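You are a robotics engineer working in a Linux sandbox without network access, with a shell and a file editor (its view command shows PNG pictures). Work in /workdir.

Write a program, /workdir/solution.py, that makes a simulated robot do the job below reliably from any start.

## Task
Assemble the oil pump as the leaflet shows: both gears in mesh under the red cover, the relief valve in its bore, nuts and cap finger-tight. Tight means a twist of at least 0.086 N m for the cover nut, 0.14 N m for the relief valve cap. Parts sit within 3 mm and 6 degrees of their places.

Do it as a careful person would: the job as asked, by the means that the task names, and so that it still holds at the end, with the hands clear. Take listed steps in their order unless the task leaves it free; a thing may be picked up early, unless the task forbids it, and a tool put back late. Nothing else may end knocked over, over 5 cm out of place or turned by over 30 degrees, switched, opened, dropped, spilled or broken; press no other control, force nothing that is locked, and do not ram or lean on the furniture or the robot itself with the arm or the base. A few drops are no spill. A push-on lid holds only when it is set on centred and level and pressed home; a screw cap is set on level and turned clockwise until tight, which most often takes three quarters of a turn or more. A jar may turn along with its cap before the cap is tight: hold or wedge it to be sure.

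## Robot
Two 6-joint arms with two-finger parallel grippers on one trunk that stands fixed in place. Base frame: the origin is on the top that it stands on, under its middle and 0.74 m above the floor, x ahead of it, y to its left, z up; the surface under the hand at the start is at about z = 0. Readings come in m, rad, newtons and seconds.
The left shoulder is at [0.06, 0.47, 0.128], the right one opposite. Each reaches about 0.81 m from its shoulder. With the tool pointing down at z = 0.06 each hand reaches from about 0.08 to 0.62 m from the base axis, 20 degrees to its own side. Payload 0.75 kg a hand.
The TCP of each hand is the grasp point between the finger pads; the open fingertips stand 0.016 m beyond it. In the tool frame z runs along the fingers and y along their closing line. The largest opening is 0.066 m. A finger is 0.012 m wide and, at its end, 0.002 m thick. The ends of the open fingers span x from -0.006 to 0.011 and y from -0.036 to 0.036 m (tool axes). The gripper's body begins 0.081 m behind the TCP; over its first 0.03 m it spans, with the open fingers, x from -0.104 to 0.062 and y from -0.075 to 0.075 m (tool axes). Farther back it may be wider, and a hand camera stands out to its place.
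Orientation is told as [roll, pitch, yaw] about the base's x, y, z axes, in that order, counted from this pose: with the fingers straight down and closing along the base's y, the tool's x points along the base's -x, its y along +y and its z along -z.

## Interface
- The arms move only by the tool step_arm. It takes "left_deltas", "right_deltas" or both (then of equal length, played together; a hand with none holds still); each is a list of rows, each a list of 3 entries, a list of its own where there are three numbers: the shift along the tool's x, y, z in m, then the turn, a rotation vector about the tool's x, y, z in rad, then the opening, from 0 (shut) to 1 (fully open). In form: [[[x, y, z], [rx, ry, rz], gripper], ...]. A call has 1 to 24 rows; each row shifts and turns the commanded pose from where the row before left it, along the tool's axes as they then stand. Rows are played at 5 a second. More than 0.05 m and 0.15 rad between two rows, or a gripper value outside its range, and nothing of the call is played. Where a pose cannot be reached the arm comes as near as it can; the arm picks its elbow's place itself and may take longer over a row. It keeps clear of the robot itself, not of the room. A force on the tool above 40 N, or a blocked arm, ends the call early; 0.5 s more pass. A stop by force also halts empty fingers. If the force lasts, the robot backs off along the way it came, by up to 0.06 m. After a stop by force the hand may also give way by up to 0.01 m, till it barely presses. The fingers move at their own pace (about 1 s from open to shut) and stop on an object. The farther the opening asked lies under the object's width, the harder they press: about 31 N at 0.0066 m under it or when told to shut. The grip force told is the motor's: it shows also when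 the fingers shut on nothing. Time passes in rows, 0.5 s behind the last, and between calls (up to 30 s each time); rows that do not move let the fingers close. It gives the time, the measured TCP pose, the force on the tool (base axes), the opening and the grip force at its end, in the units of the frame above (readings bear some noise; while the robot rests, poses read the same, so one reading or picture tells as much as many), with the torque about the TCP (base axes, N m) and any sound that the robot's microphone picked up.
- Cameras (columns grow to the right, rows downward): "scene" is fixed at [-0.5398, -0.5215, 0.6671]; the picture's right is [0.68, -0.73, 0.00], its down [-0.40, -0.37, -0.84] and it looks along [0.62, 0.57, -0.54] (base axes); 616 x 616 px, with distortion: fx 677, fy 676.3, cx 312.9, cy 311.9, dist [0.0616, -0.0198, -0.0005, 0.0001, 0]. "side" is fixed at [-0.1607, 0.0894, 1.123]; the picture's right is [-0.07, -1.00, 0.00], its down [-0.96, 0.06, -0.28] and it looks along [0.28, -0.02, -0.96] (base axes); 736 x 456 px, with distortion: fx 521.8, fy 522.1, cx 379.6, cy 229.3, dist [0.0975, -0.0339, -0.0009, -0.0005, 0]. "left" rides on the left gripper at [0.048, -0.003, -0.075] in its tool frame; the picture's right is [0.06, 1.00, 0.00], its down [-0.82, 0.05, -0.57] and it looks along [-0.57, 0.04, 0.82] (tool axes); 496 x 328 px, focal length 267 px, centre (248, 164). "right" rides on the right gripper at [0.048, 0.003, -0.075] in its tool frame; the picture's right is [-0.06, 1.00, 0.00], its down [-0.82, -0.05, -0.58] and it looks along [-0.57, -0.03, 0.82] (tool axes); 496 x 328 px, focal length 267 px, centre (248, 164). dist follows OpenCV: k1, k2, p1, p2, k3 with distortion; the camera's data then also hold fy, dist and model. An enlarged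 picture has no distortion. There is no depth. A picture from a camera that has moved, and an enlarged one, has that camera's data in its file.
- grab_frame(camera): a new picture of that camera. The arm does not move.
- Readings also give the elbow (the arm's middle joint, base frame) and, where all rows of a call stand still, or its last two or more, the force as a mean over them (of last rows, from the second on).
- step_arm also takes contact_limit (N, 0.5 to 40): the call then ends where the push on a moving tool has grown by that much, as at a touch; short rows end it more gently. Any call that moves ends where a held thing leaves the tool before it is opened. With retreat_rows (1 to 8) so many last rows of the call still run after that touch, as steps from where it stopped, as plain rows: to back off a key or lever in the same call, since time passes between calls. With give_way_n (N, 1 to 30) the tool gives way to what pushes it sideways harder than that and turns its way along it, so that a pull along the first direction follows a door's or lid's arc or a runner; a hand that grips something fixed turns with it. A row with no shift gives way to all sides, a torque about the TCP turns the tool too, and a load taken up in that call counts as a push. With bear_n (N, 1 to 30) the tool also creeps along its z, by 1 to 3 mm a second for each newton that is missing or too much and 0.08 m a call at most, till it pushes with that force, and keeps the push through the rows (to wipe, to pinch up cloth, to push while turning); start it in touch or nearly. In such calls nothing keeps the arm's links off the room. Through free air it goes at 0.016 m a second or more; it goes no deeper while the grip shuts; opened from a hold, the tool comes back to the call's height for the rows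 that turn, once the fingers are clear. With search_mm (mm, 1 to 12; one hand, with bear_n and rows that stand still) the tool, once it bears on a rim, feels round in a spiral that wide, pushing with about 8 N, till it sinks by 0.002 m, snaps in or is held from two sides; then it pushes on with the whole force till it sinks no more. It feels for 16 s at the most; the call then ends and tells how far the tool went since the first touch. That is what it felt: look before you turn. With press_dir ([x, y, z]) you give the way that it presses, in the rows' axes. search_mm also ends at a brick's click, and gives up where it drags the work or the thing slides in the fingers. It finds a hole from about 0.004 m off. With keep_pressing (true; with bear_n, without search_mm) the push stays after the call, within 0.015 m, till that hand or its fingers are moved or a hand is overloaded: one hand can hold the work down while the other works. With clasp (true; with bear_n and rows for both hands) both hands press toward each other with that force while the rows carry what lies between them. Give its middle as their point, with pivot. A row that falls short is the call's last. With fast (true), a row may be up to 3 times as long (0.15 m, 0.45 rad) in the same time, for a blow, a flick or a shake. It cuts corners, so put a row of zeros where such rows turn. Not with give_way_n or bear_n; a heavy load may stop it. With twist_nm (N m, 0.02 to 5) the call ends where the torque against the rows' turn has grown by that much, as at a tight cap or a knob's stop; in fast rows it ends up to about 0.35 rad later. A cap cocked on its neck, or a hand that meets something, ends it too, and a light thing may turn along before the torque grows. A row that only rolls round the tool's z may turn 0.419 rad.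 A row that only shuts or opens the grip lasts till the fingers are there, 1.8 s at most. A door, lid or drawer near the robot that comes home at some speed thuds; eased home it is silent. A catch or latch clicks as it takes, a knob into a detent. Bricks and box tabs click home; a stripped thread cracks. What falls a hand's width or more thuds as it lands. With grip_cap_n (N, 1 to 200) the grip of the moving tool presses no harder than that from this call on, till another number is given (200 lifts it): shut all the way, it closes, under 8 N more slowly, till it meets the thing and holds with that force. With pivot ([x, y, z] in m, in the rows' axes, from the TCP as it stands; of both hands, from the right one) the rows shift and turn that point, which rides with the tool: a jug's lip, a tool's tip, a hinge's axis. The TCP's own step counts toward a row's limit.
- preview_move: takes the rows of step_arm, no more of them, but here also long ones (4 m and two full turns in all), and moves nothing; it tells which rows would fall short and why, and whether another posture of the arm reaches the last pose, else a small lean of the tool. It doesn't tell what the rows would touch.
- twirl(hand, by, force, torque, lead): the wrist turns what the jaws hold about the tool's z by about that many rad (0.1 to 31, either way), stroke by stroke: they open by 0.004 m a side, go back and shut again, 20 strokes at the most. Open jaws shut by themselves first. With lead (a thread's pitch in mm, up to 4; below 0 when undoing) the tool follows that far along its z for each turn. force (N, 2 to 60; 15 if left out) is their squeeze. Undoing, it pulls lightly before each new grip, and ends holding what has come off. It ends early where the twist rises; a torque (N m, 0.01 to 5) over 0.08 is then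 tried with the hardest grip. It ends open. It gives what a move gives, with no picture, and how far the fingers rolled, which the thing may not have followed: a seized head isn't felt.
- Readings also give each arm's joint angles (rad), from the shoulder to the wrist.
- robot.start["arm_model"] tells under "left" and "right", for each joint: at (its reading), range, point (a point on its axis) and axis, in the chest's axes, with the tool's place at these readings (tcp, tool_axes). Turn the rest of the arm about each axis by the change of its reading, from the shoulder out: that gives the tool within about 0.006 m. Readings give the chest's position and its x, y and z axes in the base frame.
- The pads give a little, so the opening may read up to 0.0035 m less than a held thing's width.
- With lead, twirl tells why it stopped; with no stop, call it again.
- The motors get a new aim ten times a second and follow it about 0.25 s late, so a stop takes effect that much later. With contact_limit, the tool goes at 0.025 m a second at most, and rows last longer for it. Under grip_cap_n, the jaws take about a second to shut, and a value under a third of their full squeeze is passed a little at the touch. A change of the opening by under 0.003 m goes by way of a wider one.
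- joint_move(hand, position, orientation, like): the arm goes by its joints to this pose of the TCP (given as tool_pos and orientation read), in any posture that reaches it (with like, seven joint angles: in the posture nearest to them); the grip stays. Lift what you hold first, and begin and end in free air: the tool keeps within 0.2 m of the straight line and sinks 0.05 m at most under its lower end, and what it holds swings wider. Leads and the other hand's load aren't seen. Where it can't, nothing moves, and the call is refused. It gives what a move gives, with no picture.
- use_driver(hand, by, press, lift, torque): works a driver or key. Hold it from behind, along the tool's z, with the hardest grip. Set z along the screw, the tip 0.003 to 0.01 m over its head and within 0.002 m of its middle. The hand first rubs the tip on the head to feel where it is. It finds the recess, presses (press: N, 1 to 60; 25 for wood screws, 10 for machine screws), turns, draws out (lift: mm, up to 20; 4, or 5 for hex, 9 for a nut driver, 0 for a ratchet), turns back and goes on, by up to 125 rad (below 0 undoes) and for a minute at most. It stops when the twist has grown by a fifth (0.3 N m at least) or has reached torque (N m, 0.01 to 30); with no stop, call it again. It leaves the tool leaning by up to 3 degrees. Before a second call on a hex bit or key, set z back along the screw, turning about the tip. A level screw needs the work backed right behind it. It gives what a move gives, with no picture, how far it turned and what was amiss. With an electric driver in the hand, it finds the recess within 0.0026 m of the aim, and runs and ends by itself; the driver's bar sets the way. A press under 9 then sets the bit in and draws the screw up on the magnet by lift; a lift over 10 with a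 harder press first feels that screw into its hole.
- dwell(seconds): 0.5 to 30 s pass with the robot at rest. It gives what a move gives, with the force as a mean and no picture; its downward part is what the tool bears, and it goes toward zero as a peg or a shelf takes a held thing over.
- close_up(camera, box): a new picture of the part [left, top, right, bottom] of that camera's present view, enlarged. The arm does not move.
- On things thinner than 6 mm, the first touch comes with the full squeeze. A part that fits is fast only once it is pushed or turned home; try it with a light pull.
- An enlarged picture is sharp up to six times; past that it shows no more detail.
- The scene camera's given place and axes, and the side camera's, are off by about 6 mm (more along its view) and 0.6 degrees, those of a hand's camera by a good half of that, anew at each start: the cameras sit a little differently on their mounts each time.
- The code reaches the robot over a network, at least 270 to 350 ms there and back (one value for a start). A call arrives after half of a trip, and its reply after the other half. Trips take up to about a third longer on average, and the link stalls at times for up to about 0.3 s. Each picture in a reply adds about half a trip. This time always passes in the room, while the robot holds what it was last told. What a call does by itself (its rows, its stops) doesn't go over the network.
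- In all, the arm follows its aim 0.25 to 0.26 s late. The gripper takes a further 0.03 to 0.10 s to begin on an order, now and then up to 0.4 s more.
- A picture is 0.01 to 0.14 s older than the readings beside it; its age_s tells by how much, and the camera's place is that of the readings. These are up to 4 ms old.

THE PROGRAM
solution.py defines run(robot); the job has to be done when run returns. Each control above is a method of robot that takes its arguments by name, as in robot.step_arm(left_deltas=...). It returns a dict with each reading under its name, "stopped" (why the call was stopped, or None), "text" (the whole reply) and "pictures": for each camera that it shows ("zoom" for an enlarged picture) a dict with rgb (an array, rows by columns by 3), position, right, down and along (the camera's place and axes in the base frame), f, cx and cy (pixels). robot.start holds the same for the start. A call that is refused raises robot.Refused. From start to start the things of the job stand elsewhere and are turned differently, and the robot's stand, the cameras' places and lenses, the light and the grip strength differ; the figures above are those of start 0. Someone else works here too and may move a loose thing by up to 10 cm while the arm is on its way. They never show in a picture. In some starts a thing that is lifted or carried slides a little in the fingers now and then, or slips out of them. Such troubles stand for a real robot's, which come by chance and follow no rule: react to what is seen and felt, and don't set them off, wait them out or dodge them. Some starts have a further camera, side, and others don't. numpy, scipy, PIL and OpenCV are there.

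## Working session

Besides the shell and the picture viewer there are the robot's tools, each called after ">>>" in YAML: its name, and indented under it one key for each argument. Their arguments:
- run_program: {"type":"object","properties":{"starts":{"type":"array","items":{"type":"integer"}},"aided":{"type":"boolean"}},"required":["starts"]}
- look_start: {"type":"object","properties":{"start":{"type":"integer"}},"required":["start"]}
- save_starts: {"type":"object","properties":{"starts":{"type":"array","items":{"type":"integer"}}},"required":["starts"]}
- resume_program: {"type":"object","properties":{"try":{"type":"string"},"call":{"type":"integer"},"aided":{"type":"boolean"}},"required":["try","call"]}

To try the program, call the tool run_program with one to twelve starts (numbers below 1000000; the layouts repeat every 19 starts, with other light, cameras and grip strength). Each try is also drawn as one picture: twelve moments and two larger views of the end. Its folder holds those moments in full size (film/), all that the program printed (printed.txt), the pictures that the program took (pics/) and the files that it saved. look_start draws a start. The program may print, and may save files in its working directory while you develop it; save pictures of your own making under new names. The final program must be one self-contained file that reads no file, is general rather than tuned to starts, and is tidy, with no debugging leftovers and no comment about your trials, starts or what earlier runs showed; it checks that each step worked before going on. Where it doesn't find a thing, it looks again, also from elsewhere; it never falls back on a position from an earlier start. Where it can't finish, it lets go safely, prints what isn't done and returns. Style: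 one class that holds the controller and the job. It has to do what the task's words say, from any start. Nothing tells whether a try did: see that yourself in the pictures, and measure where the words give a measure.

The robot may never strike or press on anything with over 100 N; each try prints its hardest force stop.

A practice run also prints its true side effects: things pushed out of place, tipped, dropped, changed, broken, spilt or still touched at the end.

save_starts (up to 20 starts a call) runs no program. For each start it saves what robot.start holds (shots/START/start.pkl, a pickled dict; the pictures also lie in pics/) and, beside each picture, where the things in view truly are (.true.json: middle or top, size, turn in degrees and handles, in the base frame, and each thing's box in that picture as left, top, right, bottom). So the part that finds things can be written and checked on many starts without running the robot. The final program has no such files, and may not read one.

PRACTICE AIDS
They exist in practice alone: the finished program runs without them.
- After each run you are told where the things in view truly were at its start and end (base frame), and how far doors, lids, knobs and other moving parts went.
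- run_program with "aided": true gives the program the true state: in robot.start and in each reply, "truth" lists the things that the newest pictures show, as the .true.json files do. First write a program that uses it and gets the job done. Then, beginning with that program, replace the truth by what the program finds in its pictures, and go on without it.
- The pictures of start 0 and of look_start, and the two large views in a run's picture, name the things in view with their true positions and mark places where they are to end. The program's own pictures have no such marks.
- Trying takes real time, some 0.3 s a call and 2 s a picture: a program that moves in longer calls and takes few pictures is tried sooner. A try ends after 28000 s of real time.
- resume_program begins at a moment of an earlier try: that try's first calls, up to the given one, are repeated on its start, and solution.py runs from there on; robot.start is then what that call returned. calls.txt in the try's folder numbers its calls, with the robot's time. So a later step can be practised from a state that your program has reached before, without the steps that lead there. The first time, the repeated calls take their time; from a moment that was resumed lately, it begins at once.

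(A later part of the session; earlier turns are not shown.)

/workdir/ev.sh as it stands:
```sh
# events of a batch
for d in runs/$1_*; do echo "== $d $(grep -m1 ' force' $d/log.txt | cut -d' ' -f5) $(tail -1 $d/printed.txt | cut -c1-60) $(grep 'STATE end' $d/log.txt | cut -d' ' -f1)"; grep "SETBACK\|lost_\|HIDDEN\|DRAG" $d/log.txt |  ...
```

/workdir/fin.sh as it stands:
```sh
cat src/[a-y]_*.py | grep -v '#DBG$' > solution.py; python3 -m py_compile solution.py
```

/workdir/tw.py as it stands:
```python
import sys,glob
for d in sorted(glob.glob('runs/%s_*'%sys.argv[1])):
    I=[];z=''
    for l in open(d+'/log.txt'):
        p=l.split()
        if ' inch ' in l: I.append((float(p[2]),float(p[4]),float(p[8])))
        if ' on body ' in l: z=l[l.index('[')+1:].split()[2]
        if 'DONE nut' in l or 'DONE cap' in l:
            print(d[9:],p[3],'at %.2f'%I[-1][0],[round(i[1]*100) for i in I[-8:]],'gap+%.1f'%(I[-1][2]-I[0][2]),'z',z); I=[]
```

>>> run_program:
  starts: [91,110,129,101,102,103,104,105,106,112,113,131]
  aided: true

```text
start 91: the program ran to its end; ended at 997 s after 579 calls; force stops 0; side effects: none; picture: runs/035_start91/film.png
truly, at the start (base frame, m): oil pump body middle [0.139, 0.136, 0.039], turned -126.0 degrees; drive gear middle [0.102, 0.312, 0.02], turned 98.0 degrees; idler gear middle [0.273, 0.376, 0.025], turned 24.0 degrees; pump cover middle [0.014, 0.3, 0.013], turned 97.0 degrees; relief plunger middle [0.172, -0.053, 0.018], turned 124.0 degrees; relief spring middle [-0.005, -0.179, 0.014], turned 25.0 degrees; cover nut middle [0.108, -0.008, 0.006], turned -121.0 degrees; cover nut middle [0.04, -0.093, 0.006], turned -117.0 degrees; relief valve cap middle [0.066, -0.267, 0.017], turned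 -18.0 degrees; leaflet middle [0.445, 0.03, 0.133], turned -87.0 degrees; duct tape middle [0.5, -0.35, 0.024], turned -78.0 degrees
truly, at the end (base frame, m): oil pump body middle [0.14, 0.138, 0.039], turned -127.0 degrees; drive gear middle [0.141, 0.159, 0.047], turned 38.0 degrees; idler gear middle [0.12, 0.13, 0.037], turned 87.0 degrees; pump cover middle [0.131, 0.144, 0.061], turned -127.0 degrees; relief plunger middle [0.17, 0.115, 0.052], turned -2.0 degrees; relief spring middle [0.171, 0.114, 0.062], turned -145.0 degrees; cover nut middle [0.101, 0.105, 0.067], turned -98.0 degrees; cover nut middle [0.159, 0.184, 0.067], turned 175.0 degrees; relief valve cap middle [0.17, 0.115, 0.065], turned 105.0 degrees; duct tape middle [0.5, -0.35, 0.024], turned -78.0 degrees
The oil pump is assembled.

start 110: the program ran to its end; ended at 1112 s after 644 calls; force stops 0; side effects: none; picture: runs/035_start110/film.png
truly, at the start (base frame, m): oil pump body middle [0.139, 0.136, 0.039], turned -126.0 degrees; drive gear middle [0.102, 0.312, 0.02], turned 98.0 degrees; idler gear middle [0.273, 0.376, 0.025], turned 24.0 degrees; pump cover middle [0.014, 0.3, 0.013], turned 97.0 degrees; relief plunger middle [0.172, -0.053, 0.018], turned 124.0 degrees; relief spring middle [-0.005, -0.179, 0.014], turned 25.0 degrees; cover nut middle [0.108, -0.008, 0.006], turned -121.0 degrees; cover nut middle [0.041, -0.093, 0.006], turned -117.0 degrees; relief valve cap middle [0.066, -0.267, 0.017], turned -18.0 degrees; duct tape middle [0.5, -0.35, 0.024], turned -78.0 degrees; leaflet middle [0.445, 0.03, 0.133], turned -87.0 degrees
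truly, at the end (base frame, m): oil pump body middle [0.138, 0.141, 0.039], turned -122.0 degrees; drive gear middle [0.137, 0.162, 0.047], turned 27.0 degrees; idler gear middle [0.119, 0.132, 0.037], turned 69.0 degrees; pump cover middle [0.128, 0.147, 0.061], turned -122.0 degrees; relief plunger middle [0.17, 0.121, 0.052], turned 3.0 degrees; relief spring middle [0.17, 0.121, 0.062], turned -148.0 degrees; cover nut middle [0.102, 0.106, 0.067], turned -91.0 degrees; cover nut middle [0.154, 0.189, 0.067], turned 164.0 degrees; relief valve cap middle [0.17, 0.121, 0.065], turned 94.0 degrees; duct tape middle [0.5, -0.35, 0.024], turned -78.0 degrees
The oil pump is assembled.

start 129: the program ran to its end; ended at 1037 s after 613 calls; force stops 0; side effects: none; picture: runs/035_start129/film.png
truly, at the start (base frame, m): oil pump body middle [0.139, 0.136, 0.039], turned -126.0 degrees; drive gear middle [0.102, 0.312, 0.02], turned 98.0 degrees; idler gear middle [0.273, 0.376, 0.025], turned 24.0 degrees; pump cover middle [0.014, 0.3, 0.013], turned 97.0 degrees; relief plunger middle [0.172, -0.053, 0.018], turned 124.0 degrees; relief spring middle [-0.005, -0.179, 0.014], turned 25.0 degrees; cover nut middle [0.108, -0.008, 0.006], turned -121.0 degrees; cover nut middle [0.041, -0.093, 0.006], turned -117.0 degrees; relief valve cap middle [0.066, -0.267, 0.017], turned -18.0 degrees; duct tape middle [0.5, -0.35, 0.024], turned -78.0 degrees; leaflet middle [0.445, 0.03, 0.133], turned -87.0 degrees
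truly, at the end (base frame, m): oil pump body middle [0.138, 0.14, 0.039], turned -125.0 degrees; drive gear middle [0.139, 0.16, 0.047], turned 24.0 degrees; idler gear middle [0.119, 0.131, 0.037], turned 67.0 degrees; pump cover middle [0.129, 0.145, 0.061], turned -125.0 degrees; relief plunger middle [0.169, 0.117, 0.052], turned -4.0 degrees; relief spring middle [0.17, 0.117, 0.062], turned -141.0 degrees; cover nut middle [0.101, 0.106, 0.067], turned -112.0 degrees; cover nut middle [0.157, 0.186, 0.068], turned 180.0 degrees; relief valve cap middle [0.17, 0.117, 0.065], turned 90.0 degrees; duct tape middle [0.5, -0.35, 0.024], turned -78.0 degrees
The oil pump is assembled.

start 101: the program ran to its end; ended at 917 s after 558 calls; force stops 0; side effects: none; picture: runs/035_start101/film.png
truly, at the start (base frame, m): oil pump body middle [0.133, -0.113, 0.039], turned 90.0 degrees; drive gear middle [0.087, 0.053, 0.035], turned -175.0 degrees; idler gear middle [0.219, 0.064, 0.025], turned -129.0 degrees; pump cover middle [0.097, 0.268, 0.013], turned -115.0 degrees; relief plunger middle [0.212, -0.437, 0.018], turned 139.0 degrees; relief spring middle [0.105, -0.251, 0.014], turned 21.0 degrees; cover nut middle [0.021, -0.313, 0.006], turned 177.0 degrees; cover nut middle [0.109, -0.21, 0.006], turned 121.0 degrees; relief valve cap middle [0.231, -0.026, 0.017], turned -76.0 degrees; duct tape middle [0.5, -0.45, 0.024], turned -78.0 degrees
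truly, at the end (base frame, m): oil pump body middle [0.131, -0.118, 0.039], turned 91.0 degrees; drive gear middle [0.143, -0.135, 0.047], turned -133.0 degrees; idler gear middle [0.142, -0.1, 0.037], turned 117.0 degrees; pump cover middle [0.142, -0.118, 0.061], turned 91.0 degrees; relief plunger middle [0.093, -0.118, 0.052], turned 136.0 degrees; relief spring middle [0.093, -0.118, 0.062], turned -30.0 degrees; cover nut middle [0.141, -0.069, 0.067], turned -43.0 degrees; cover nut middle [0.143, -0.167, 0.068], turned 113.0 degrees; relief valve cap middle [0.092, -0.119, 0.065], turned -113.0 degrees; duct tape middle [0.5, -0.45, 0.024], turned -78.0 degrees
The oil pump is assembled.

start 102: the program ran to its end; ended at 974 s after 545 calls; force stops 0; side effects: none; picture: runs/035_start102/film.png
truly, at the start (base frame, m): oil pump body middle [0.124, 0.108, 0.039], turned -84.0 degrees; drive gear middle [0.103, -0.03, 0.035], turned -17.0 degrees; idler gear middle [0.249, 0.239, 0.025], turned 165.0 degrees; pump cover middle [0.046, 0.316, 0.013], turned -1.0 degrees; relief plunger middle [0.32, -0.282, 0.018], turned -134.0 degrees; relief spring middle [0.297, 0.083, 0.014], turned 173.0 degrees; cover nut middle [0.142, -0.159, 0.006], turned -72.0 degrees; cover nut middle [0.183, -0.017, 0.006], turned 153.0 degrees; relief valve cap middle [0.233, -0.088, 0.017], turned -20.0 degrees; leaflet middle [0.432, 0.009, 0.133], turned -93.0 degrees; duct tape middle [0.5, -0.35, 0.024], turned -78.0 degrees
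truly, at the end (base frame, m): oil pump body middle [0.123, 0.115, 0.039], turned -84.0 degrees; drive gear middle [0.11, 0.131, 0.047], turned -85.0 degrees; idler gear middle [0.113, 0.096, 0.037], turned -65.0 degrees; pump cover middle [0.112, 0.113, 0.061], turned -84.0 degrees; relief plunger middle [0.162, 0.118, 0.052], turned 171.0 degrees; relief spring middle [0.162, 0.118, 0.062], turned -174.0 degrees; cover nut middle [0.117, 0.065, 0.067], turned 21.0 degrees; cover nut middle [0.107, 0.162, 0.067], turned 141.0 degrees; relief valve cap middle [0.161, 0.119, 0.065], turned 23.0 degrees; duct tape middle [0.5, -0.35, 0.024], turned -78.0 degrees
The oil pump is assembled.

start 103: the program ran to its end; ended at 1071 s after 655 calls; force stops 0; side effects: none; picture: runs/035_start103/film.png
truly, at the start (base frame, m): oil pump body middle [0.133, -0.013, 0.039], turned -176.0 degrees; drive gear middle [0.031, -0.327, 0.028], turned -179.0 degrees; idler gear middle [0.161, -0.123, 0.025], turned -94.0 degrees; pump cover middle [0.203, -0.274, 0.013], turned 35.0 degrees; relief plunger middle [0.025, -0.104, 0.018], turned -116.0 degrees; relief spring middle [0.104, 0.257, 0.014], turned 96.0 degrees; cover nut middle [0.247, 0.09, 0.006], turned -126.0 degrees; cover nut middle [0.198, 0.348, 0.006], turned 70.0 degrees; relief valve cap middle [0.114, 0.121, 0.017], turned -137.0 degrees
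truly, at the end (base frame, m): oil pump body middle [0.132, -0.01, 0.039], turned -177.0 degrees; drive gear middle [0.149, 0.003, 0.047], turned 62.0 degrees; idler gear middle [0.114, 0.001, 0.037], turned -147.0 degrees; pump cover middle [0.131, 0.002, 0.061], turned -177.0 degrees; relief plunger middle [0.134, -0.048, 0.052], turned -3.0 degrees; relief spring middle [0.134, -0.048, 0.062], turned -123.0 degrees; cover nut middle [0.18, 0.004, 0.068], turned 111.0 degrees; cover nut middle [0.082, 0.0, 0.067], turned 76.0 degrees; relief valve cap middle [0.134, -0.048, 0.065], turned 56.0 degrees
The oil pump is assembled.

start 104: the program ran to its end; ended at 1028 s after 582 calls; force stops 0; side effects: none; picture: runs/035_start104/film.png
truly, at the start (base frame, m): oil pump body middle [0.053, -0.165, 0.039], turned 16.0 degrees; drive gear middle [0.25, 0.159, 0.035], turned -86.0 degrees; idler gear middle [0.14, 0.105, 0.025], turned -156.0 degrees; pump cover middle [0.139, 0.334, 0.013], turned 96.0 degrees; relief plunger middle [0.163, -0.27, 0.018], turned -125.0 degrees; relief spring middle [0.027, -0.307, 0.014], turned -66.0 degrees; cover nut middle [0.217, -0.024, 0.006], turned 146.0 degrees; cover nut middle [0.228, -0.092, 0.006], turned -35.0 degrees; relief valve cap middle [0.158, -0.051, 0.017], turned -8.0 degrees; leaflet middle [0.438, -0.025, 0.133], turned -95.0 degrees; duct tape middle [0.5, -0.35, 0.024], turned -78.0 degrees
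truly, at the end (base frame, m): oil pump body middle [0.052, -0.172, 0.039], turned 19.0 degrees; drive gear middle [0.039, -0.188, 0.047], turned -146.0 degrees; idler gear middle [0.073, -0.177, 0.037], turned -51.0 degrees; pump cover middle [0.056, -0.182, 0.061], turned 19.0 degrees; relief plunger middle [0.04, -0.135, 0.052], turned 128.0 degrees; relief spring middle [0.04, -0.135, 0.062], turned 138.0 degrees; cover nut middle [0.102, -0.167, 0.067], turned -146.0 degrees; cover nut middle [0.01, -0.198, 0.068], turned 128.0 degrees; relief valve cap middle [0.04, -0.135, 0.065], turned -109.0 degrees; duct tape middle [0.5, -0.35, 0.024], turned -78.0 degrees
The oil pump is assembled.

start 105: the program ran to its end; ended at 1053 s after 590 calls; force stops 0; side effects: none; picture: runs/035_start105/film.png
truly, at the start (base frame, m): oil pump body middle [0.172, 0.052, 0.039], turned -84.0 degrees; drive gear middle [0.111, 0.313, 0.02], turned 88.0 degrees; idler gear middle [0.313, 0.318, 0.025], turned 16.0 degrees; pump cover middle [0.079, 0.215, 0.013], turned 165.0 degrees; relief plunger middle [0.028, -0.277, 0.018], turned -177.0 degrees; relief spring middle [0.207, -0.072, 0.014], turned -75.0 degrees; cover nut middle [0.052, -0.096, 0.006], turned 31.0 degrees; cover nut middle [0.158, -0.234, 0.006], turned -33.0 degrees; relief valve cap middle [0.11, -0.349, 0.017], turned 127.0 degrees; leaflet middle [0.382, -0.086, 0.133], turned -89.0 degrees; duct tape middle [0.5, -0.4, 0.024], turned -78.0 degrees
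truly, at the end (base frame, m): oil pump body middle [0.172, 0.052, 0.039], turned -84.0 degrees; drive gear middle [0.159, 0.068, 0.047], turned 50.0 degrees; idler gear middle [0.163, 0.033, 0.037], turned 123.0 degrees; pump cover middle [0.161, 0.05, 0.061], turned -84.0 degrees; relief plunger middle [0.211, 0.055, 0.052], turned -108.0 degrees; cover nut middle [0.156, 0.099, 0.067], turned 35.0 degrees; cover nut middle [0.166, 0.002, 0.067], turned -69.0 degrees; relief valve cap middle [0.211, 0.055, 0.065], turned -93.0 degrees; duct tape middle [0.5, -0.4, 0.024], turned -78.0 degrees; leaflet middle [0.382, -0.086, 0.133], turned -89.0 degrees
The oil pump is assembled.

start 106: the program ran to its end; ended at 895 s after 551 calls; force stops 0; side effects: none; picture: runs/035_start106/film.png
truly, at the start (base frame, m): oil pump body middle [0.203, -0.097, 0.039], turned -161.0 degrees; drive gear middle [0.279, 0.298, 0.035], turned 143.0 degrees; idler gear middle [0.203, 0.023, 0.025], turned 164.0 degrees; pump cover middle [0.04, 0.247, 0.013], turned 92.0 degrees; relief plunger middle [0.107, 0.082, 0.018], turned -33.0 degrees; relief spring middle [0.174, -0.326, 0.014], turned 67.0 degrees; cover nut middle [0.172, -0.228, 0.006], turned 131.0 degrees; cover nut middle [0.096, -0.2, 0.006], turned 173.0 degrees; relief valve cap middle [0.016, -0.151, 0.017], turned 121.0 degrees; duct tape middle [0.5, -0.45, 0.024], turned -78.0 degrees; leaflet middle [0.444, -0.047, 0.133], turned -104.0 degrees
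truly, at the end (base frame, m): oil pump body middle [0.201, -0.101, 0.039], turned -163.0 degrees; drive gear middle [0.214, -0.086, 0.047], turned -43.0 degrees; idler gear middle [0.181, -0.096, 0.037], turned 131.0 degrees; pump cover middle [0.198, -0.09, 0.061], turned -163.0 degrees; relief plunger middle [0.212, -0.138, 0.052], turned -32.0 degrees; relief spring middle [0.212, -0.137, 0.062], turned 97.0 degrees; cover nut middle [0.244, -0.076, 0.067], turned -76.0 degrees; cover nut middle [0.15, -0.105, 0.067], turned 120.0 degrees; relief valve cap middle [0.212, -0.138, 0.065], turned 157.0 degrees; duct tape middle [0.5, -0.45, 0.024], turned -78.0 degrees; leaflet middle [0.444, -0.047, 0.133], turned -104.0 degrees
The oil pump is assembled.

start 112: the program ran to its end; ended at 1238 s after 685 calls; force stops 0; side effects: none; picture: runs/035_start112/film.png
truly, at the start (base frame, m): oil pump body middle [0.121, -0.161, 0.039], turned 156.0 degrees; drive gear middle [0.098, 0.16, 0.018], turned -96.0 degrees; idler gear middle [0.157, 0.283, 0.025], turned 51.0 degrees; pump cover middle [0.048, 0.21, 0.013], turned -116.0 degrees; relief plunger middle [0.202, -0.018, 0.018], turned 38.0 degrees; relief spring middle [0.081, 0.051, 0.014], turned -156.0 degrees; cover nut middle [0.234, -0.239, 0.006], turned -1.0 degrees; cover nut middle [0.201, -0.407, 0.006], turned 93.0 degrees; relief valve cap middle [0.213, -0.304, 0.017], turned -87.0 degrees; duct tape middle [0.5, -0.45, 0.024], turned -78.0 degrees; leaflet middle [0.391, -0.085, 0.133], turned -100.0 degrees
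truly, at the end (base frame, m): oil pump body middle [0.119, -0.172, 0.039], turned 156.0 degrees; drive gear middle [0.14, -0.168, 0.047], turned 68.0 degrees; idler gear middle [0.107, -0.154, 0.037], turned -25.0 degrees; pump cover middle [0.123, -0.162, 0.061], turned 156.0 degrees; relief plunger middle [0.104, -0.207, 0.052], turned 43.0 degrees; relief spring middle [0.104, -0.208, 0.062], turned -113.0 degrees; cover nut middle [0.079, -0.142, 0.067], turned 149.0 degrees; cover nut middle [0.168, -0.181, 0.067], turned -157.0 degrees; relief valve cap middle [0.104, -0.208, 0.065], turned 31.0 degrees; duct tape middle [0.5, -0.45, 0.024], turned -78.0 degrees; leaflet middle [0.391, -0.085, 0.133], turned -100.0 degrees
The oil pump is assembled.

start 113: the program ran to its end; ended at 1132 s after 610 calls; force stops 0; side effects: none; picture: runs/035_start113/film.png
truly, at the start (base frame, m): oil pump body middle [0.236, 0.107, 0.039], turned 83.0 degrees; drive gear middle [0.107, -0.017, 0.035], turned 92.0 degrees; idler gear middle [0.221, 0.411, 0.025], turned -96.0 degrees; pump cover middle [0.049, 0.327, 0.013], turned 33.0 degrees; relief plunger middle [0.135, -0.1, 0.018], turned 71.0 degrees; relief spring middle [-0.001, -0.163, 0.014], turned 48.0 degrees; cover nut middle [0.241, -0.292, 0.006], turned 48.0 degrees; cover nut middle [0.089, -0.251, 0.006], turned 167.0 degrees; relief valve cap middle [0.116, -0.341, 0.017], turned 83.0 degrees; leaflet middle [0.415, 0.158, 0.133], turned -90.0 degrees; duct tape middle [0.5, -0.35, 0.024], turned -78.0 degrees
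truly, at the end (base frame, m): oil pump body middle [0.235, 0.111, 0.039], turned 82.0 degrees; drive gear middle [0.244, 0.092, 0.047], turned -162.0 degrees; idler gear middle [0.249, 0.127, 0.037], turned -124.0 degrees; pump cover middle [0.247, 0.11, 0.061], turned 81.0 degrees; relief plunger middle [0.197, 0.117, 0.052], turned 18.0 degrees; relief spring middle [0.197, 0.117, 0.062], turned 116.0 degrees; cover nut middle [0.254, 0.158, 0.067], turned -33.0 degrees; cover nut middle [0.24, 0.061, 0.067], turned -142.0 degrees; relief valve cap middle [0.197, 0.117, 0.065], turned -50.0 degrees; duct tape middle [0.5, -0.35, 0.024], turned -78.0 degrees; leaflet middle [0.415, 0.158, 0.133], turned -90.0 degrees
The oil pump is assembled.

start 131: the program ran to its end; ended at 1074 s after 621 calls; force stops 0; side effects: none; picture: runs/035_start131/film.png
truly, at the start (base frame, m): oil pump body middle [0.121, -0.161, 0.039], turned 156.0 degrees; drive gear middle [0.098, 0.16, 0.018], turned -96.0 degrees; idler gear middle [0.157, 0.283, 0.025], turned 51.0 degrees; pump cover middle [0.048, 0.21, 0.013], turned -116.0 degrees; relief plunger middle [0.202, -0.018, 0.018], turned 38.0 degrees; relief spring middle [0.081, 0.051, 0.014], turned -156.0 degrees; cover nut middle [0.234, -0.239, 0.006], turned -1.0 degrees; cover nut middle [0.201, -0.408, 0.006], turned 93.0 degrees; relief valve cap middle [0.213, -0.305, 0.017], turned -87.0 degrees; leaflet middle [0.391, -0.085, 0.133], turned -100.0 degrees; duct tape middle [0.5, -0.45, 0.024], turned -78.0 degrees
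truly, at the end (base frame, m): oil pump body middle [0.12, -0.166, 0.039], turned 153.0 degrees; drive gear middle [0.141, -0.164, 0.047], turned 36.0 degrees; idler gear middle [0.11, -0.148, 0.037], turned -73.0 degrees; pump cover middle [0.126, -0.156, 0.061], turned 153.0 degrees; relief plunger middle [0.103, -0.201, 0.052], turned 39.0 degrees; relief spring middle [0.103, -0.2, 0.062], turned -115.0 degrees; cover nut middle [0.169, -0.178, 0.067], turned -40.0 degrees; cover nut middle [0.082, -0.134, 0.067], turned 7.0 degrees; relief valve cap middle [0.103, -0.201, 0.065], turned 13.0 degrees; duct tape middle [0.5, -0.45, 0.024], turned -78.0 degrees; leaflet middle [0.391, -0.085, 0.133], turned -100.0 degrees
The oil pump is assembled.
```

```bash
cd /workdir; sh ev.sh 035 20 | grep -v glimpse; grep -c OTHERGEAR runs/035*/log.txt | tr '\n' ' '; python3 tw.py 035 | awk '{printf "%s %s %s %s %s | ", $1,$2,$4,$11,$12} NR%3==0 {print ""}'; sh fin.sh; grep -n -i -E "dbg|self\.log|self\.show|truth|pickle|open\(|start [0-9]|trial|earlier" solution.py; awk 'length>100' solution.py | wc -l; wc solution.py
```

```text
== runs/035_start101 33.4 The oil pump is assembled. 558:917/1834
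== runs/035_start102 33.1 The oil pump is assembled. 545:974/1871
137:281/509 #56 lost_nut share 0.163 412 T [ 141.92 -146.87    0.18] yaw 56.3 tilt 7.7 lm 3
140:281/515 SETBACK the nut was not where it had been
== runs/035_start103 26.2 The oil pump is assembled. 655:1071/2082
547:885/1666 SETBACK the cap has left the fingers
== runs/035_start104 32.9 The oil pump is assembled. 582:1028/1941
== runs/035_start105 32.8 The oil pump is assembled. 590:1053/2111
68:166/332 #27 lost_drive share 0.367 660 T [ 55.03 112.54  13.42] yaw 118.1 tilt 42.0 lm None
171:357/652 #60 lost_nut share 0.108 342 T [ 151.77 -229.88   -0.79] yaw 29.5 tilt 4.7 lm 3
173:357/655 SETBACK the nut was not where it had been
== runs/035_start106 32.8 The oil pump is assembled. 551:895/1821
== runs/035_start110 30.9 The oil pump is assembled. 644:1112/2080
484:837/1560 #128 lost_cap share 0.033 427 T [  66.87 -273.19    4.67] yaw 42.2 tilt 2.6 lm 8
486:837/1563 SETBACK the cap was not where it had been
498:865/1591 SETBACK the right arm was stopped: stopped in row 10 (right hand): the held thing left the tool; the comman
== runs/035_start112 20.0 The oil pump is assembled. 685:1238/2361
72:181/372 #30 lost_drive share 0.388 734 T [220.89  25.94  13.07] yaw -117.8 tilt 50.0 lm None
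== runs/035_start113 20.6 The oil pump is assembled. 610:1132/2273
85:224/472 #35 lost_idler share 0.032 466 T [220.24 402.36   6.91] yaw -2.5 tilt 3.7 lm 10
99:224/544 SETBACK the idler was not where it had been
== runs/035_start129 32.9 The oil pump is assembled. 613:1037/1968
138:259/456 SETBACK the left arm was stopped: stopped in row 8 (left hand): the held thing left the tool; the commanded 
== runs/035_start131 33.2 The oil pump is assembled. 621:1074/1969
== runs/035_start91 26.9 The oil pump is assembled. 579:997/1884
runs/035_start101/log.txt:0 runs/035_start102/log.txt:0 runs/035_start103/log.txt:0 runs/035_start104/log.txt:0 runs/035_start105/log.txt:0 runs/035_start106/log.txt:0 runs/035_start110/log.txt:0 runs/035_start112/log.txt:0 runs/035_start113/log.txt:0 runs/035_start129/log.txt:0 runs/035_start131/log.txt:0 runs/035_start91/log.txt:0 start101 nut -0.55 15, 21] | start101 nut -0.59 20, 19] | start101 cap -0.19 24, 31] | 
start102 nut -0.40 16, 25] | start102 nut -0.33 21, 29] | start102 cap 0.00 28, 25] | 
start103 nut -0.79 23, 33] | start103 nut -0.55 17, 23] | start103 cap -0.19 23, 27] | 
start104 nut -0.63 17, 23] | start104 nut -0.50 20, 21] | start104 cap -0.17 33, 31] | 
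start105 nut -0.66 21, 21] | start105 nut -0.39 26, 28] | start105 cap -0.19 20, 25] | 
start106 nut -0.68 18, 26] | start106 nut -0.46 29, 30] | start106 cap 0.00 22, 27] | 
start110 nut -0.31 20, 24] | start110 nut -0.55 21, 21] | start110 cap -0.20 30, 30] | 
start112 nut -0.22 20, 24] | start112 nut -0.69 20, 25] | start112 cap 0.08 24, 26] | 
start113 nut -0.27 17, 20] | start113 nut -0.62 20, 23] | start113 cap -0.19 24, 26] | 
start129 nut -0.63 16, 27] | start129 nut -0.25 18, 25] | start129 cap -0.26 30, 28] | 
start131 nut -0.18 21, 24] | start131 nut -0.44 22, 31] | start131 cap -0.13 25, 30] | 
start91 nut -0.42 23, 31] | start91 nut -0.28 24, 24] | start91 cap 0.00 25, 31] | 
0
  2202  13089 104372 solution.py
```

>>> run_program:
  starts: [5001,15502,26003,36504,47005,57506,68007,78508,89009,99510,110011,120512]

```text
start 5001: the program ran to its end; ended at 1031 s after 593 calls; force stops 0; side effects: none; picture: runs/036_start5001/film.png
truly, at the start (base frame, m): oil pump body middle [0.152, -0.289, 0.039], turned -172.0 degrees; drive gear middle [0.159, 0.113, 0.035], turned 33.0 degrees; idler gear middle [0.297, 0.398, 0.025], turned -116.0 degrees; pump cover middle [0.053, 0.256, 0.013], turned 173.0 degrees; relief plunger middle [0.112, 0.061, 0.018], turned -175.0 degrees; relief spring middle [0.302, -0.248, 0.014], turned -60.0 degrees; cover nut middle [0.006, -0.136, 0.006], turned 123.0 degrees; cover nut middle [0.214, -0.011, 0.006], turned 26.0 degrees; relief valve cap middle [0.13, -0.073, 0.017], turned 128.0 degrees; leaflet middle [0.435, 0.082, 0.133], turned -108.0 degrees; duct tape middle [0.5, -0.35, 0.024], turned -78.0 degrees
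truly, at the end (base frame, m): oil pump body middle [0.148, -0.296, 0.039], turned -172.0 degrees; drive gear middle [0.163, -0.282, 0.047], turned -37.0 degrees; idler gear middle [0.129, -0.287, 0.037], turned -37.0 degrees; pump cover middle [0.146, -0.285, 0.061], turned -172.0 degrees; relief plunger middle [0.153, -0.334, 0.052], turned 178.0 degrees; relief spring middle [0.152, -0.333, 0.062], turned 4.0 degrees; cover nut middle [0.194, -0.278, 0.067], turned -158.0 degrees; cover nut middle [0.097, -0.291, 0.067], turned -51.0 degrees; relief valve cap middle [0.153, -0.334, 0.065], turned 150.0 degrees; duct tape middle [0.5, -0.35, 0.024], turned -78.0 degrees; leaflet middle [0.435, 0.082, 0.133], turned -108.0 degrees
The oil pump is assembled.

start 15502: the program ran to its end; ended at 1179 s after 668 calls; force stops 0; side effects: none; picture: runs/036_start15502/film.png
truly, at the start (base frame, m): oil pump body middle [0.121, -0.161, 0.039], turned 156.0 degrees; drive gear middle [0.098, 0.16, 0.018], turned -96.0 degrees; idler gear middle [0.157, 0.283, 0.025], turned 51.0 degrees; pump cover middle [0.048, 0.21, 0.013], turned -116.0 degrees; relief plunger middle [0.202, -0.018, 0.018], turned 38.0 degrees; relief spring middle [0.081, 0.051, 0.014], turned -156.0 degrees; cover nut middle [0.234, -0.239, 0.006], turned -1.0 degrees; cover nut middle [0.201, -0.408, 0.006], turned 93.0 degrees; relief valve cap middle [0.213, -0.305, 0.017], turned -87.0 degrees; duct tape middle [0.5, -0.45, 0.024], turned -78.0 degrees
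truly, at the end (base frame, m): oil pump body middle [0.12, -0.167, 0.039], turned 153.0 degrees; drive gear middle [0.141, -0.164, 0.047], turned 48.0 degrees; idler gear middle [0.11, -0.148, 0.037], turned 167.0 degrees; pump cover middle [0.125, -0.156, 0.061], turned 153.0 degrees; relief plunger middle [0.102, -0.2, 0.052], turned 38.0 degrees; relief spring middle [0.102, -0.2, 0.062], turned -105.0 degrees; cover nut middle [0.169, -0.179, 0.067], turned -71.0 degrees; cover nut middle [0.082, -0.134, 0.067], turned 7.0 degrees; relief valve cap middle [0.102, -0.201, 0.065], turned 2.0 degrees; duct tape middle [0.5, -0.45, 0.024], turned -78.0 degrees; leaflet middle [0.391, -0.085, 0.133], turned -100.0 degrees
The oil pump is assembled.

start 26003: the program ran to its end; ended at 952 s after 571 calls; force stops 0; side effects: none; picture: runs/036_start26003/film.png
truly, at the start (base frame, m): oil pump body middle [0.203, -0.097, 0.039], turned -161.0 degrees; drive gear middle [0.279, 0.298, 0.035], turned 143.0 degrees; idler gear middle [0.203, 0.023, 0.025], turned 164.0 degrees; pump cover middle [0.04, 0.247, 0.013], turned 92.0 degrees; relief plunger middle [0.107, 0.082, 0.018], turned -33.0 degrees; relief spring middle [0.174, -0.326, 0.014], turned 67.0 degrees; cover nut middle [0.172, -0.228, 0.006], turned 131.0 degrees; cover nut middle [0.096, -0.2, 0.006], turned 173.0 degrees; relief valve cap middle [0.016, -0.151, 0.017], turned 121.0 degrees; duct tape middle [0.5, -0.45, 0.024], turned -78.0 degrees; leaflet middle [0.444, -0.047, 0.133], turned -104.0 degrees
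truly, at the end (base frame, m): oil pump body middle [0.2, -0.101, 0.039], turned -162.0 degrees; drive gear middle [0.213, -0.085, 0.047], turned -43.0 degrees; idler gear middle [0.18, -0.096, 0.037], turned 132.0 degrees; pump cover middle [0.197, -0.09, 0.061], turned -163.0 degrees; relief plunger middle [0.212, -0.138, 0.052], turned -30.0 degrees; relief spring middle [0.212, -0.137, 0.062], turned 122.0 degrees; cover nut middle [0.15, -0.105, 0.067], turned 121.0 degrees; cover nut middle [0.243, -0.076, 0.067], turned -89.0 degrees; relief valve cap middle [0.212, -0.138, 0.065], turned 160.0 degrees; duct tape middle [0.5, -0.45, 0.024], turned -78.0 degrees; leaflet middle [0.444, -0.047, 0.133], turned -104.0 degrees
The oil pump is assembled.

start 36504: the program ran to its end; ended at 972 s after 575 calls; force stops 0; side effects: none; picture: runs/036_start36504/film.png
truly, at the start (base frame, m): oil pump body middle [0.181, 0.042, 0.039], turned -132.0 degrees; drive gear middle [0.188, 0.178, 0.035], turned -6.0 degrees; idler gear middle [0.003, 0.226, 0.025], turned 106.0 degrees; pump cover middle [0.101, 0.254, 0.013], turned 74.0 degrees; relief plunger middle [0.118, -0.206, 0.018], turned 131.0 degrees; relief spring middle [0.033, -0.115, 0.014], turned 91.0 degrees; cover nut middle [0.225, -0.075, 0.006], turned 115.0 degrees; cover nut middle [0.068, -0.33, 0.006], turned 70.0 degrees; relief valve cap middle [0.126, -0.101, 0.017], turned 77.0 degrees; leaflet middle [0.436, 0.095, 0.133], turned -89.0 degrees; duct tape middle [0.5, -0.35, 0.024], turned -78.0 degrees
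truly, at the end (base frame, m): oil pump body middle [0.178, 0.051, 0.039], turned -133.0 degrees; drive gear middle [0.181, 0.071, 0.047], turned -28.0 degrees; idler gear middle [0.157, 0.045, 0.037], turned -112.0 degrees; pump cover middle [0.169, 0.058, 0.061], turned -132.0 degrees; relief plunger middle [0.205, 0.025, 0.052], turned -170.0 degrees; relief spring middle [0.206, 0.025, 0.062], turned -62.0 degrees; cover nut middle [0.202, 0.094, 0.067], turned 94.0 degrees; cover nut middle [0.136, 0.022, 0.067], turned -42.0 degrees; relief valve cap middle [0.206, 0.025, 0.065], turned 114.0 degrees; duct tape middle [0.5, -0.35, 0.024], turned -78.0 degrees; leaflet middle [0.436, 0.095, 0.133], turned -89.0 degrees
The oil pump is assembled.

start 47005: the program ran to its end; ended at 1106 s after 611 calls; force stops 0; side effects: none; picture: runs/036_start47005/film.png
truly, at the start (base frame, m): oil pump body middle [0.236, 0.107, 0.039], turned 83.0 degrees; drive gear middle [0.107, -0.017, 0.035], turned 92.0 degrees; idler gear middle [0.221, 0.411, 0.025], turned -96.0 degrees; pump cover middle [0.049, 0.327, 0.013], turned 33.0 degrees; relief plunger middle [0.135, -0.1, 0.018], turned 71.0 degrees; relief spring middle [-0.001, -0.163, 0.014], turned 48.0 degrees; cover nut middle [0.241, -0.292, 0.006], turned 48.0 degrees; cover nut middle [0.089, -0.251, 0.006], turned 167.0 degrees; relief valve cap middle [0.116, -0.341, 0.017], turned 83.0 degrees; leaflet middle [0.416, 0.158, 0.133], turned -90.0 degrees; duct tape middle [0.5, -0.35, 0.024], turned -78.0 degrees
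truly, at the end (base frame, m): oil pump body middle [0.233, 0.11, 0.039], turned 83.0 degrees; drive gear middle [0.242, 0.092, 0.047], turned -156.0 degrees; idler gear middle [0.247, 0.126, 0.037], turned -164.0 degrees; pump cover middle [0.244, 0.109, 0.061], turned 83.0 degrees; relief plunger middle [0.195, 0.115, 0.052], turned 20.0 degrees; relief spring middle [0.195, 0.116, 0.062], turned -163.0 degrees; cover nut middle [0.251, 0.158, 0.067], turned -96.0 degrees; cover nut middle [0.238, 0.06, 0.067], turned -155.0 degrees; relief valve cap middle [0.195, 0.115, 0.065], turned -122.0 degrees; duct tape middle [0.5, -0.35, 0.024], turned -78.0 degrees; leaflet middle [0.416, 0.158, 0.133], turned -90.0 degrees
The oil pump is assembled.

start 57506: the program ran to its end; ended at 959 s after 570 calls; force stops 0; side effects: none; picture: runs/036_start57506/film.png
truly, at the start (base frame, m): oil pump body middle [0.193, 0.005, 0.039], turned 12.0 degrees; drive gear middle [0.279, 0.379, 0.035], turned -128.0 degrees; idler gear middle [0.101, 0.198, 0.025], turned -76.0 degrees; pump cover middle [0.101, 0.289, 0.013], turned 7.0 degrees; relief plunger middle [0.258, 0.131, 0.018], turned -104.0 degrees; relief spring middle [0.041, -0.094, 0.014], turned 72.0 degrees; cover nut middle [-0.003, -0.216, 0.006], turned -84.0 degrees; cover nut middle [0.099, -0.126, 0.006], turned 53.0 degrees; relief valve cap middle [0.275, -0.154, 0.017], turned -123.0 degrees; leaflet middle [0.455, 0.107, 0.133], turned -91.0 degrees; duct tape middle [0.5, -0.35, 0.024], turned -78.0 degrees
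truly, at the end (base frame, m): oil pump body middle [0.189, 0.011, 0.039], turned 15.0 degrees; drive gear middle [0.175, -0.005, 0.047], turned -105.0 degrees; idler gear middle [0.209, 0.004, 0.037], turned -134.0 degrees; pump cover middle [0.192, -0.001, 0.061], turned 15.0 degrees; relief plunger middle [0.179, 0.048, 0.052], turned -117.0 degrees; relief spring middle [0.179, 0.049, 0.062], turned 68.0 degrees; cover nut middle [0.239, 0.013, 0.067], turned -32.0 degrees; cover nut middle [0.145, -0.013, 0.068], turned -53.0 degrees; relief valve cap middle [0.179, 0.048, 0.065], turned 122.0 degrees; duct tape middle [0.5, -0.35, 0.024], turned -78.0 degrees; leaflet middle [0.455, 0.107, 0.133], turned -91.0 degrees
The oil pump is assembled.

start 68007: the program ran to its end; ended at 1030 s after 582 calls; force stops 0; side effects: none; picture: runs/036_start68007/film.png
truly, at the start (base frame, m): oil pump body middle [0.133, -0.113, 0.039], turned 90.0 degrees; drive gear middle [0.087, 0.053, 0.035], turned -175.0 degrees; idler gear middle [0.218, 0.064, 0.025], turned -129.0 degrees; pump cover middle [0.096, 0.268, 0.013], turned -115.0 degrees; relief plunger middle [0.212, -0.437, 0.018], turned 139.0 degrees; relief spring middle [0.105, -0.251, 0.014], turned 21.0 degrees; cover nut middle [0.021, -0.313, 0.006], turned 177.0 degrees; cover nut middle [0.109, -0.21, 0.006], turned 121.0 degrees; relief valve cap middle [0.231, -0.026, 0.017], turned -76.0 degrees; duct tape middle [0.5, -0.45, 0.024], turned -78.0 degrees
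truly, at the end (base frame, m): oil pump body middle [0.132, -0.114, 0.039], turned 90.0 degrees; drive gear middle [0.143, -0.132, 0.047], turned -119.0 degrees; idler gear middle [0.143, -0.097, 0.037], turned 101.0 degrees; pump cover middle [0.144, -0.114, 0.061], turned 90.0 degrees; relief plunger middle [0.093, -0.114, 0.052], turned 139.0 degrees; relief spring middle [0.094, -0.114, 0.062], turned -34.0 degrees; cover nut middle [0.143, -0.065, 0.067], turned -28.0 degrees; cover nut middle [0.143, -0.163, 0.067], turned 124.0 degrees; relief valve cap middle [0.093, -0.114, 0.065], turned -101.0 degrees; duct tape middle [0.5, -0.45, 0.024], turned -78.0 degrees
The oil pump is assembled.

start 78508: the program ran to its end; ended at 1025 s after 565 calls; force stops 0; side effects: none; picture: runs/036_start78508/film.png
truly, at the start (base frame, m): oil pump body middle [0.149, -0.045, 0.039], turned 102.0 degrees; drive gear middle [0.022, 0.153, 0.035], turned -53.0 degrees; idler gear middle [0.085, 0.231, 0.025], turned 46.0 degrees; pump cover middle [0.136, 0.121, 0.013], turned -46.0 degrees; relief plunger middle [0.048, -0.053, 0.018], turned 72.0 degrees; relief spring middle [0.148, -0.169, 0.014], turned 110.0 degrees; cover nut middle [0.16, -0.221, 0.006], turned 169.0 degrees; cover nut middle [0.317, -0.23, 0.006], turned -13.0 degrees; relief valve cap middle [0.047, -0.245, 0.017], turned 1.0 degrees; leaflet middle [0.423, 0.072, 0.133], turned -98.0 degrees; duct tape middle [0.5, -0.45, 0.024], turned -78.0 degrees
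truly, at the end (base frame, m): oil pump body middle [0.148, -0.051, 0.039], turned 101.0 degrees; drive gear middle [0.163, -0.066, 0.047], turned 87.0 degrees; idler gear middle [0.156, -0.032, 0.037], turned 26.0 degrees; pump cover middle [0.159, -0.049, 0.061], turned 102.0 degrees; relief plunger middle [0.11, -0.058, 0.052], turned 143.0 degrees; relief spring middle [0.11, -0.058, 0.062], turned 64.0 degrees; cover nut middle [0.15, -0.001, 0.067], turned 86.0 degrees; cover nut middle [0.169, -0.097, 0.068], turned -42.0 degrees; relief valve cap middle [0.11, -0.058, 0.065], turned -100.0 degrees; duct tape middle [0.5, -0.45, 0.024], turned -78.0 degrees; leaflet middle [0.423, 0.072, 0.133], turned -98.0 degrees
The oil pump is assembled.

start 89009: the program ran to its end; ended at 868 s after 528 calls; force stops 0; side effects: none; picture: runs/036_start89009/film.png
truly, at the start (base frame, m): oil pump body middle [0.224, -0.1, 0.039], turned 79.0 degrees; drive gear middle [0.074, -0.065, 0.035], turned 68.0 degrees; idler gear middle [0.267, 0.253, 0.025], turned -91.0 degrees; pump cover middle [0.032, 0.268, 0.013], turned -39.0 degrees; relief plunger middle [0.105, -0.329, 0.018], turned 62.0 degrees; relief spring middle [0.214, -0.339, 0.014], turned -39.0 degrees; cover nut middle [0.265, -0.236, 0.006], turned 64.0 degrees; cover nut middle [0.004, -0.285, 0.006], turned 52.0 degrees; relief valve cap middle [0.111, -0.194, 0.017], turned -174.0 degrees; leaflet middle [0.431, -0.05, 0.133], turned -94.0 degrees; duct tape middle [0.5, -0.45, 0.024], turned -78.0 degrees
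truly, at the end (base frame, m): oil pump body middle [0.222, -0.103, 0.039], turned 79.0 degrees; drive gear middle [0.23, -0.123, 0.047], turned 169.0 degrees; idler gear middle [0.236, -0.088, 0.037], turned -137.0 degrees; pump cover middle [0.233, -0.106, 0.061], turned 79.0 degrees; relief plunger middle [0.184, -0.095, 0.052], turned 5.0 degrees; relief spring middle [0.184, -0.095, 0.062], turned -63.0 degrees; cover nut middle [0.224, -0.153, 0.067], turned -72.0 degrees; cover nut middle [0.243, -0.057, 0.067], turned -178.0 degrees; relief valve cap middle [0.184, -0.096, 0.065], turned 115.0 degrees; duct tape middle [0.5, -0.45, 0.024], turned -78.0 degrees; leaflet middle [0.431, -0.05, 0.133], turned -94.0 degrees
The oil pump is assembled.

start 99510: the program ran to its end; ended at 983 s after 542 calls; force stops 0; side effects: none; picture: runs/036_start99510/film.png
truly, at the start (base frame, m): oil pump body middle [0.124, 0.108, 0.039], turned -84.0 degrees; drive gear middle [0.103, -0.03, 0.035], turned -17.0 degrees; idler gear middle [0.249, 0.239, 0.025], turned 165.0 degrees; pump cover middle [0.046, 0.316, 0.013], turned -1.0 degrees; relief plunger middle [0.32, -0.282, 0.018], turned -134.0 degrees; relief spring middle [0.297, 0.083, 0.014], turned 173.0 degrees; cover nut middle [0.142, -0.159, 0.006], turned -72.0 degrees; cover nut middle [0.183, -0.017, 0.006], turned 153.0 degrees; relief valve cap middle [0.233, -0.088, 0.017], turned -20.0 degrees; leaflet middle [0.432, 0.009, 0.133], turned -93.0 degrees; duct tape middle [0.5, -0.35, 0.024], turned -78.0 degrees
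truly, at the end (base frame, m): oil pump body middle [0.125, 0.108, 0.039], turned -85.0 degrees; drive gear middle [0.112, 0.123, 0.047], turned -85.0 degrees; idler gear middle [0.115, 0.089, 0.037], turned -102.0 degrees; pump cover middle [0.114, 0.106, 0.061], turned -85.0 degrees; relief plunger middle [0.164, 0.111, 0.052], turned 171.0 degrees; relief spring middle [0.164, 0.11, 0.062], turned -176.0 degrees; cover nut middle [0.118, 0.058, 0.067], turned -40.0 degrees; cover nut middle [0.109, 0.155, 0.067], turned 141.0 degrees; relief valve cap middle [0.164, 0.111, 0.065], turned 25.0 degrees; duct tape middle [0.5, -0.35, 0.024], turned -78.0 degrees
The oil pump is assembled.

start 110011: the program ran to its end; ended at 1227 s after 774 calls; force stops 0; side effects: none; picture: runs/036_start110011/film.png
truly, at the start (base frame, m): oil pump body middle [0.045, -0.3, 0.039], turned -169.0 degrees; drive gear middle [0.123, 0.179, 0.035], turned 133.0 degrees; idler gear middle [0.328, 0.267, 0.025], turned 109.0 degrees; pump cover middle [0.147, 0.014, 0.013], turned -90.0 degrees; relief plunger middle [0.233, -0.04, 0.018], turned 51.0 degrees; relief spring middle [0.171, -0.253, 0.014], turned 118.0 degrees; cover nut middle [0.231, -0.192, 0.006], turned 90.0 degrees; cover nut middle [0.27, -0.044, 0.006], turned -165.0 degrees; relief valve cap middle [0.111, -0.117, 0.017], turned -32.0 degrees; duct tape middle [0.5, -0.35, 0.024], turned -78.0 degrees; leaflet middle [0.416, -0.002, 0.133], turned -96.0 degrees
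truly, at the end (base frame, m): oil pump body middle [0.042, -0.275, 0.039], turned -172.0 degrees; drive gear middle [0.057, -0.261, 0.047], turned -21.0 degrees; idler gear middle [0.022, -0.266, 0.037], turned 55.0 degrees; pump cover middle [0.04, -0.263, 0.061], turned -172.0 degrees; relief plunger middle [0.047, -0.313, 0.052], turned 56.0 degrees; relief spring middle [0.047, -0.312, 0.062], turned 148.0 degrees; cover nut middle [0.088, -0.257, 0.067], turned 143.0 degrees; cover nut middle [-0.009, -0.27, 0.067], turned -7.0 degrees; relief valve cap middle [0.047, -0.313, 0.065], turned -28.0 degrees; duct tape middle [0.5, -0.35, 0.024], turned -78.0 degrees
The oil pump is assembled.

start 120512: the program ran to its end; ended at 1069 s after 576 calls; force stops 0; side effects: none; picture: runs/036_start120512/film.png
truly, at the start (base frame, m): oil pump body middle [0.144, -0.109, 0.039], turned -71.0 degrees; drive gear middle [0.149, 0.015, 0.035], turned 153.0 degrees; idler gear middle [0.252, 0.035, 0.025], turned 119.0 degrees; pump cover middle [0.014, 0.268, 0.013], turned -47.0 degrees; relief plunger middle [0.249, -0.228, 0.018], turned 92.0 degrees; relief spring middle [0.046, -0.32, 0.014], turned 60.0 degrees; cover nut middle [0.17, -0.35, 0.006], turned -70.0 degrees; cover nut middle [0.02, -0.124, 0.006], turned -176.0 degrees; relief valve cap middle [0.153, -0.276, 0.017], turned 54.0 degrees; duct tape middle [0.5, -0.45, 0.024], turned -78.0 degrees
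truly, at the end (base frame, m): oil pump body middle [0.143, -0.114, 0.039], turned -72.0 degrees; drive gear middle [0.127, -0.101, 0.047], turned 32.0 degrees; idler gear middle [0.137, -0.134, 0.037], turned 22.0 degrees; pump cover middle [0.132, -0.118, 0.061], turned -72.0 degrees; relief plunger middle [0.179, -0.103, 0.052], turned 68.0 degrees; relief spring middle [0.18, -0.103, 0.062], turned 154.0 degrees; cover nut middle [0.147, -0.164, 0.067], turned -15.0 degrees; cover nut middle [0.117, -0.071, 0.067], turned 34.0 degrees; relief valve cap middle [0.18, -0.102, 0.065], turned 171.0 degrees; duct tape middle [0.5, -0.45, 0.024], turned -78.0 degrees
The oil pump is assembled.
```

```bash
cd /workdir; cp solution.py tmp/good_036.py; cp -r src tmp/src_036; for d in runs/036*; do echo $d $(grep -c -i "left the tool" $d/calls.txt); done | tr '\n' ' '; head -5 runs/036_start5001/calls.txt | cut -c1-200; grep -l -i "twist\|roll" exp*.py
```

```text
runs/036_start110011 0 runs/036_start120512 0 runs/036_start15502 0 runs/036_start26003 0 runs/036_start36504 0 runs/036_start47005 0 runs/036_start5001 0 runs/036_start57506 0 runs/036_start68007 0 runs/036_start78508 0 runs/036_start89009 0 runs/036_start99510 0 1 0.2 s close_up
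2 1.7 s joint_move
3 7.4 s step_arm
4 9.0 s step_arm
5 10.1 s joint_move
exp6.py
```

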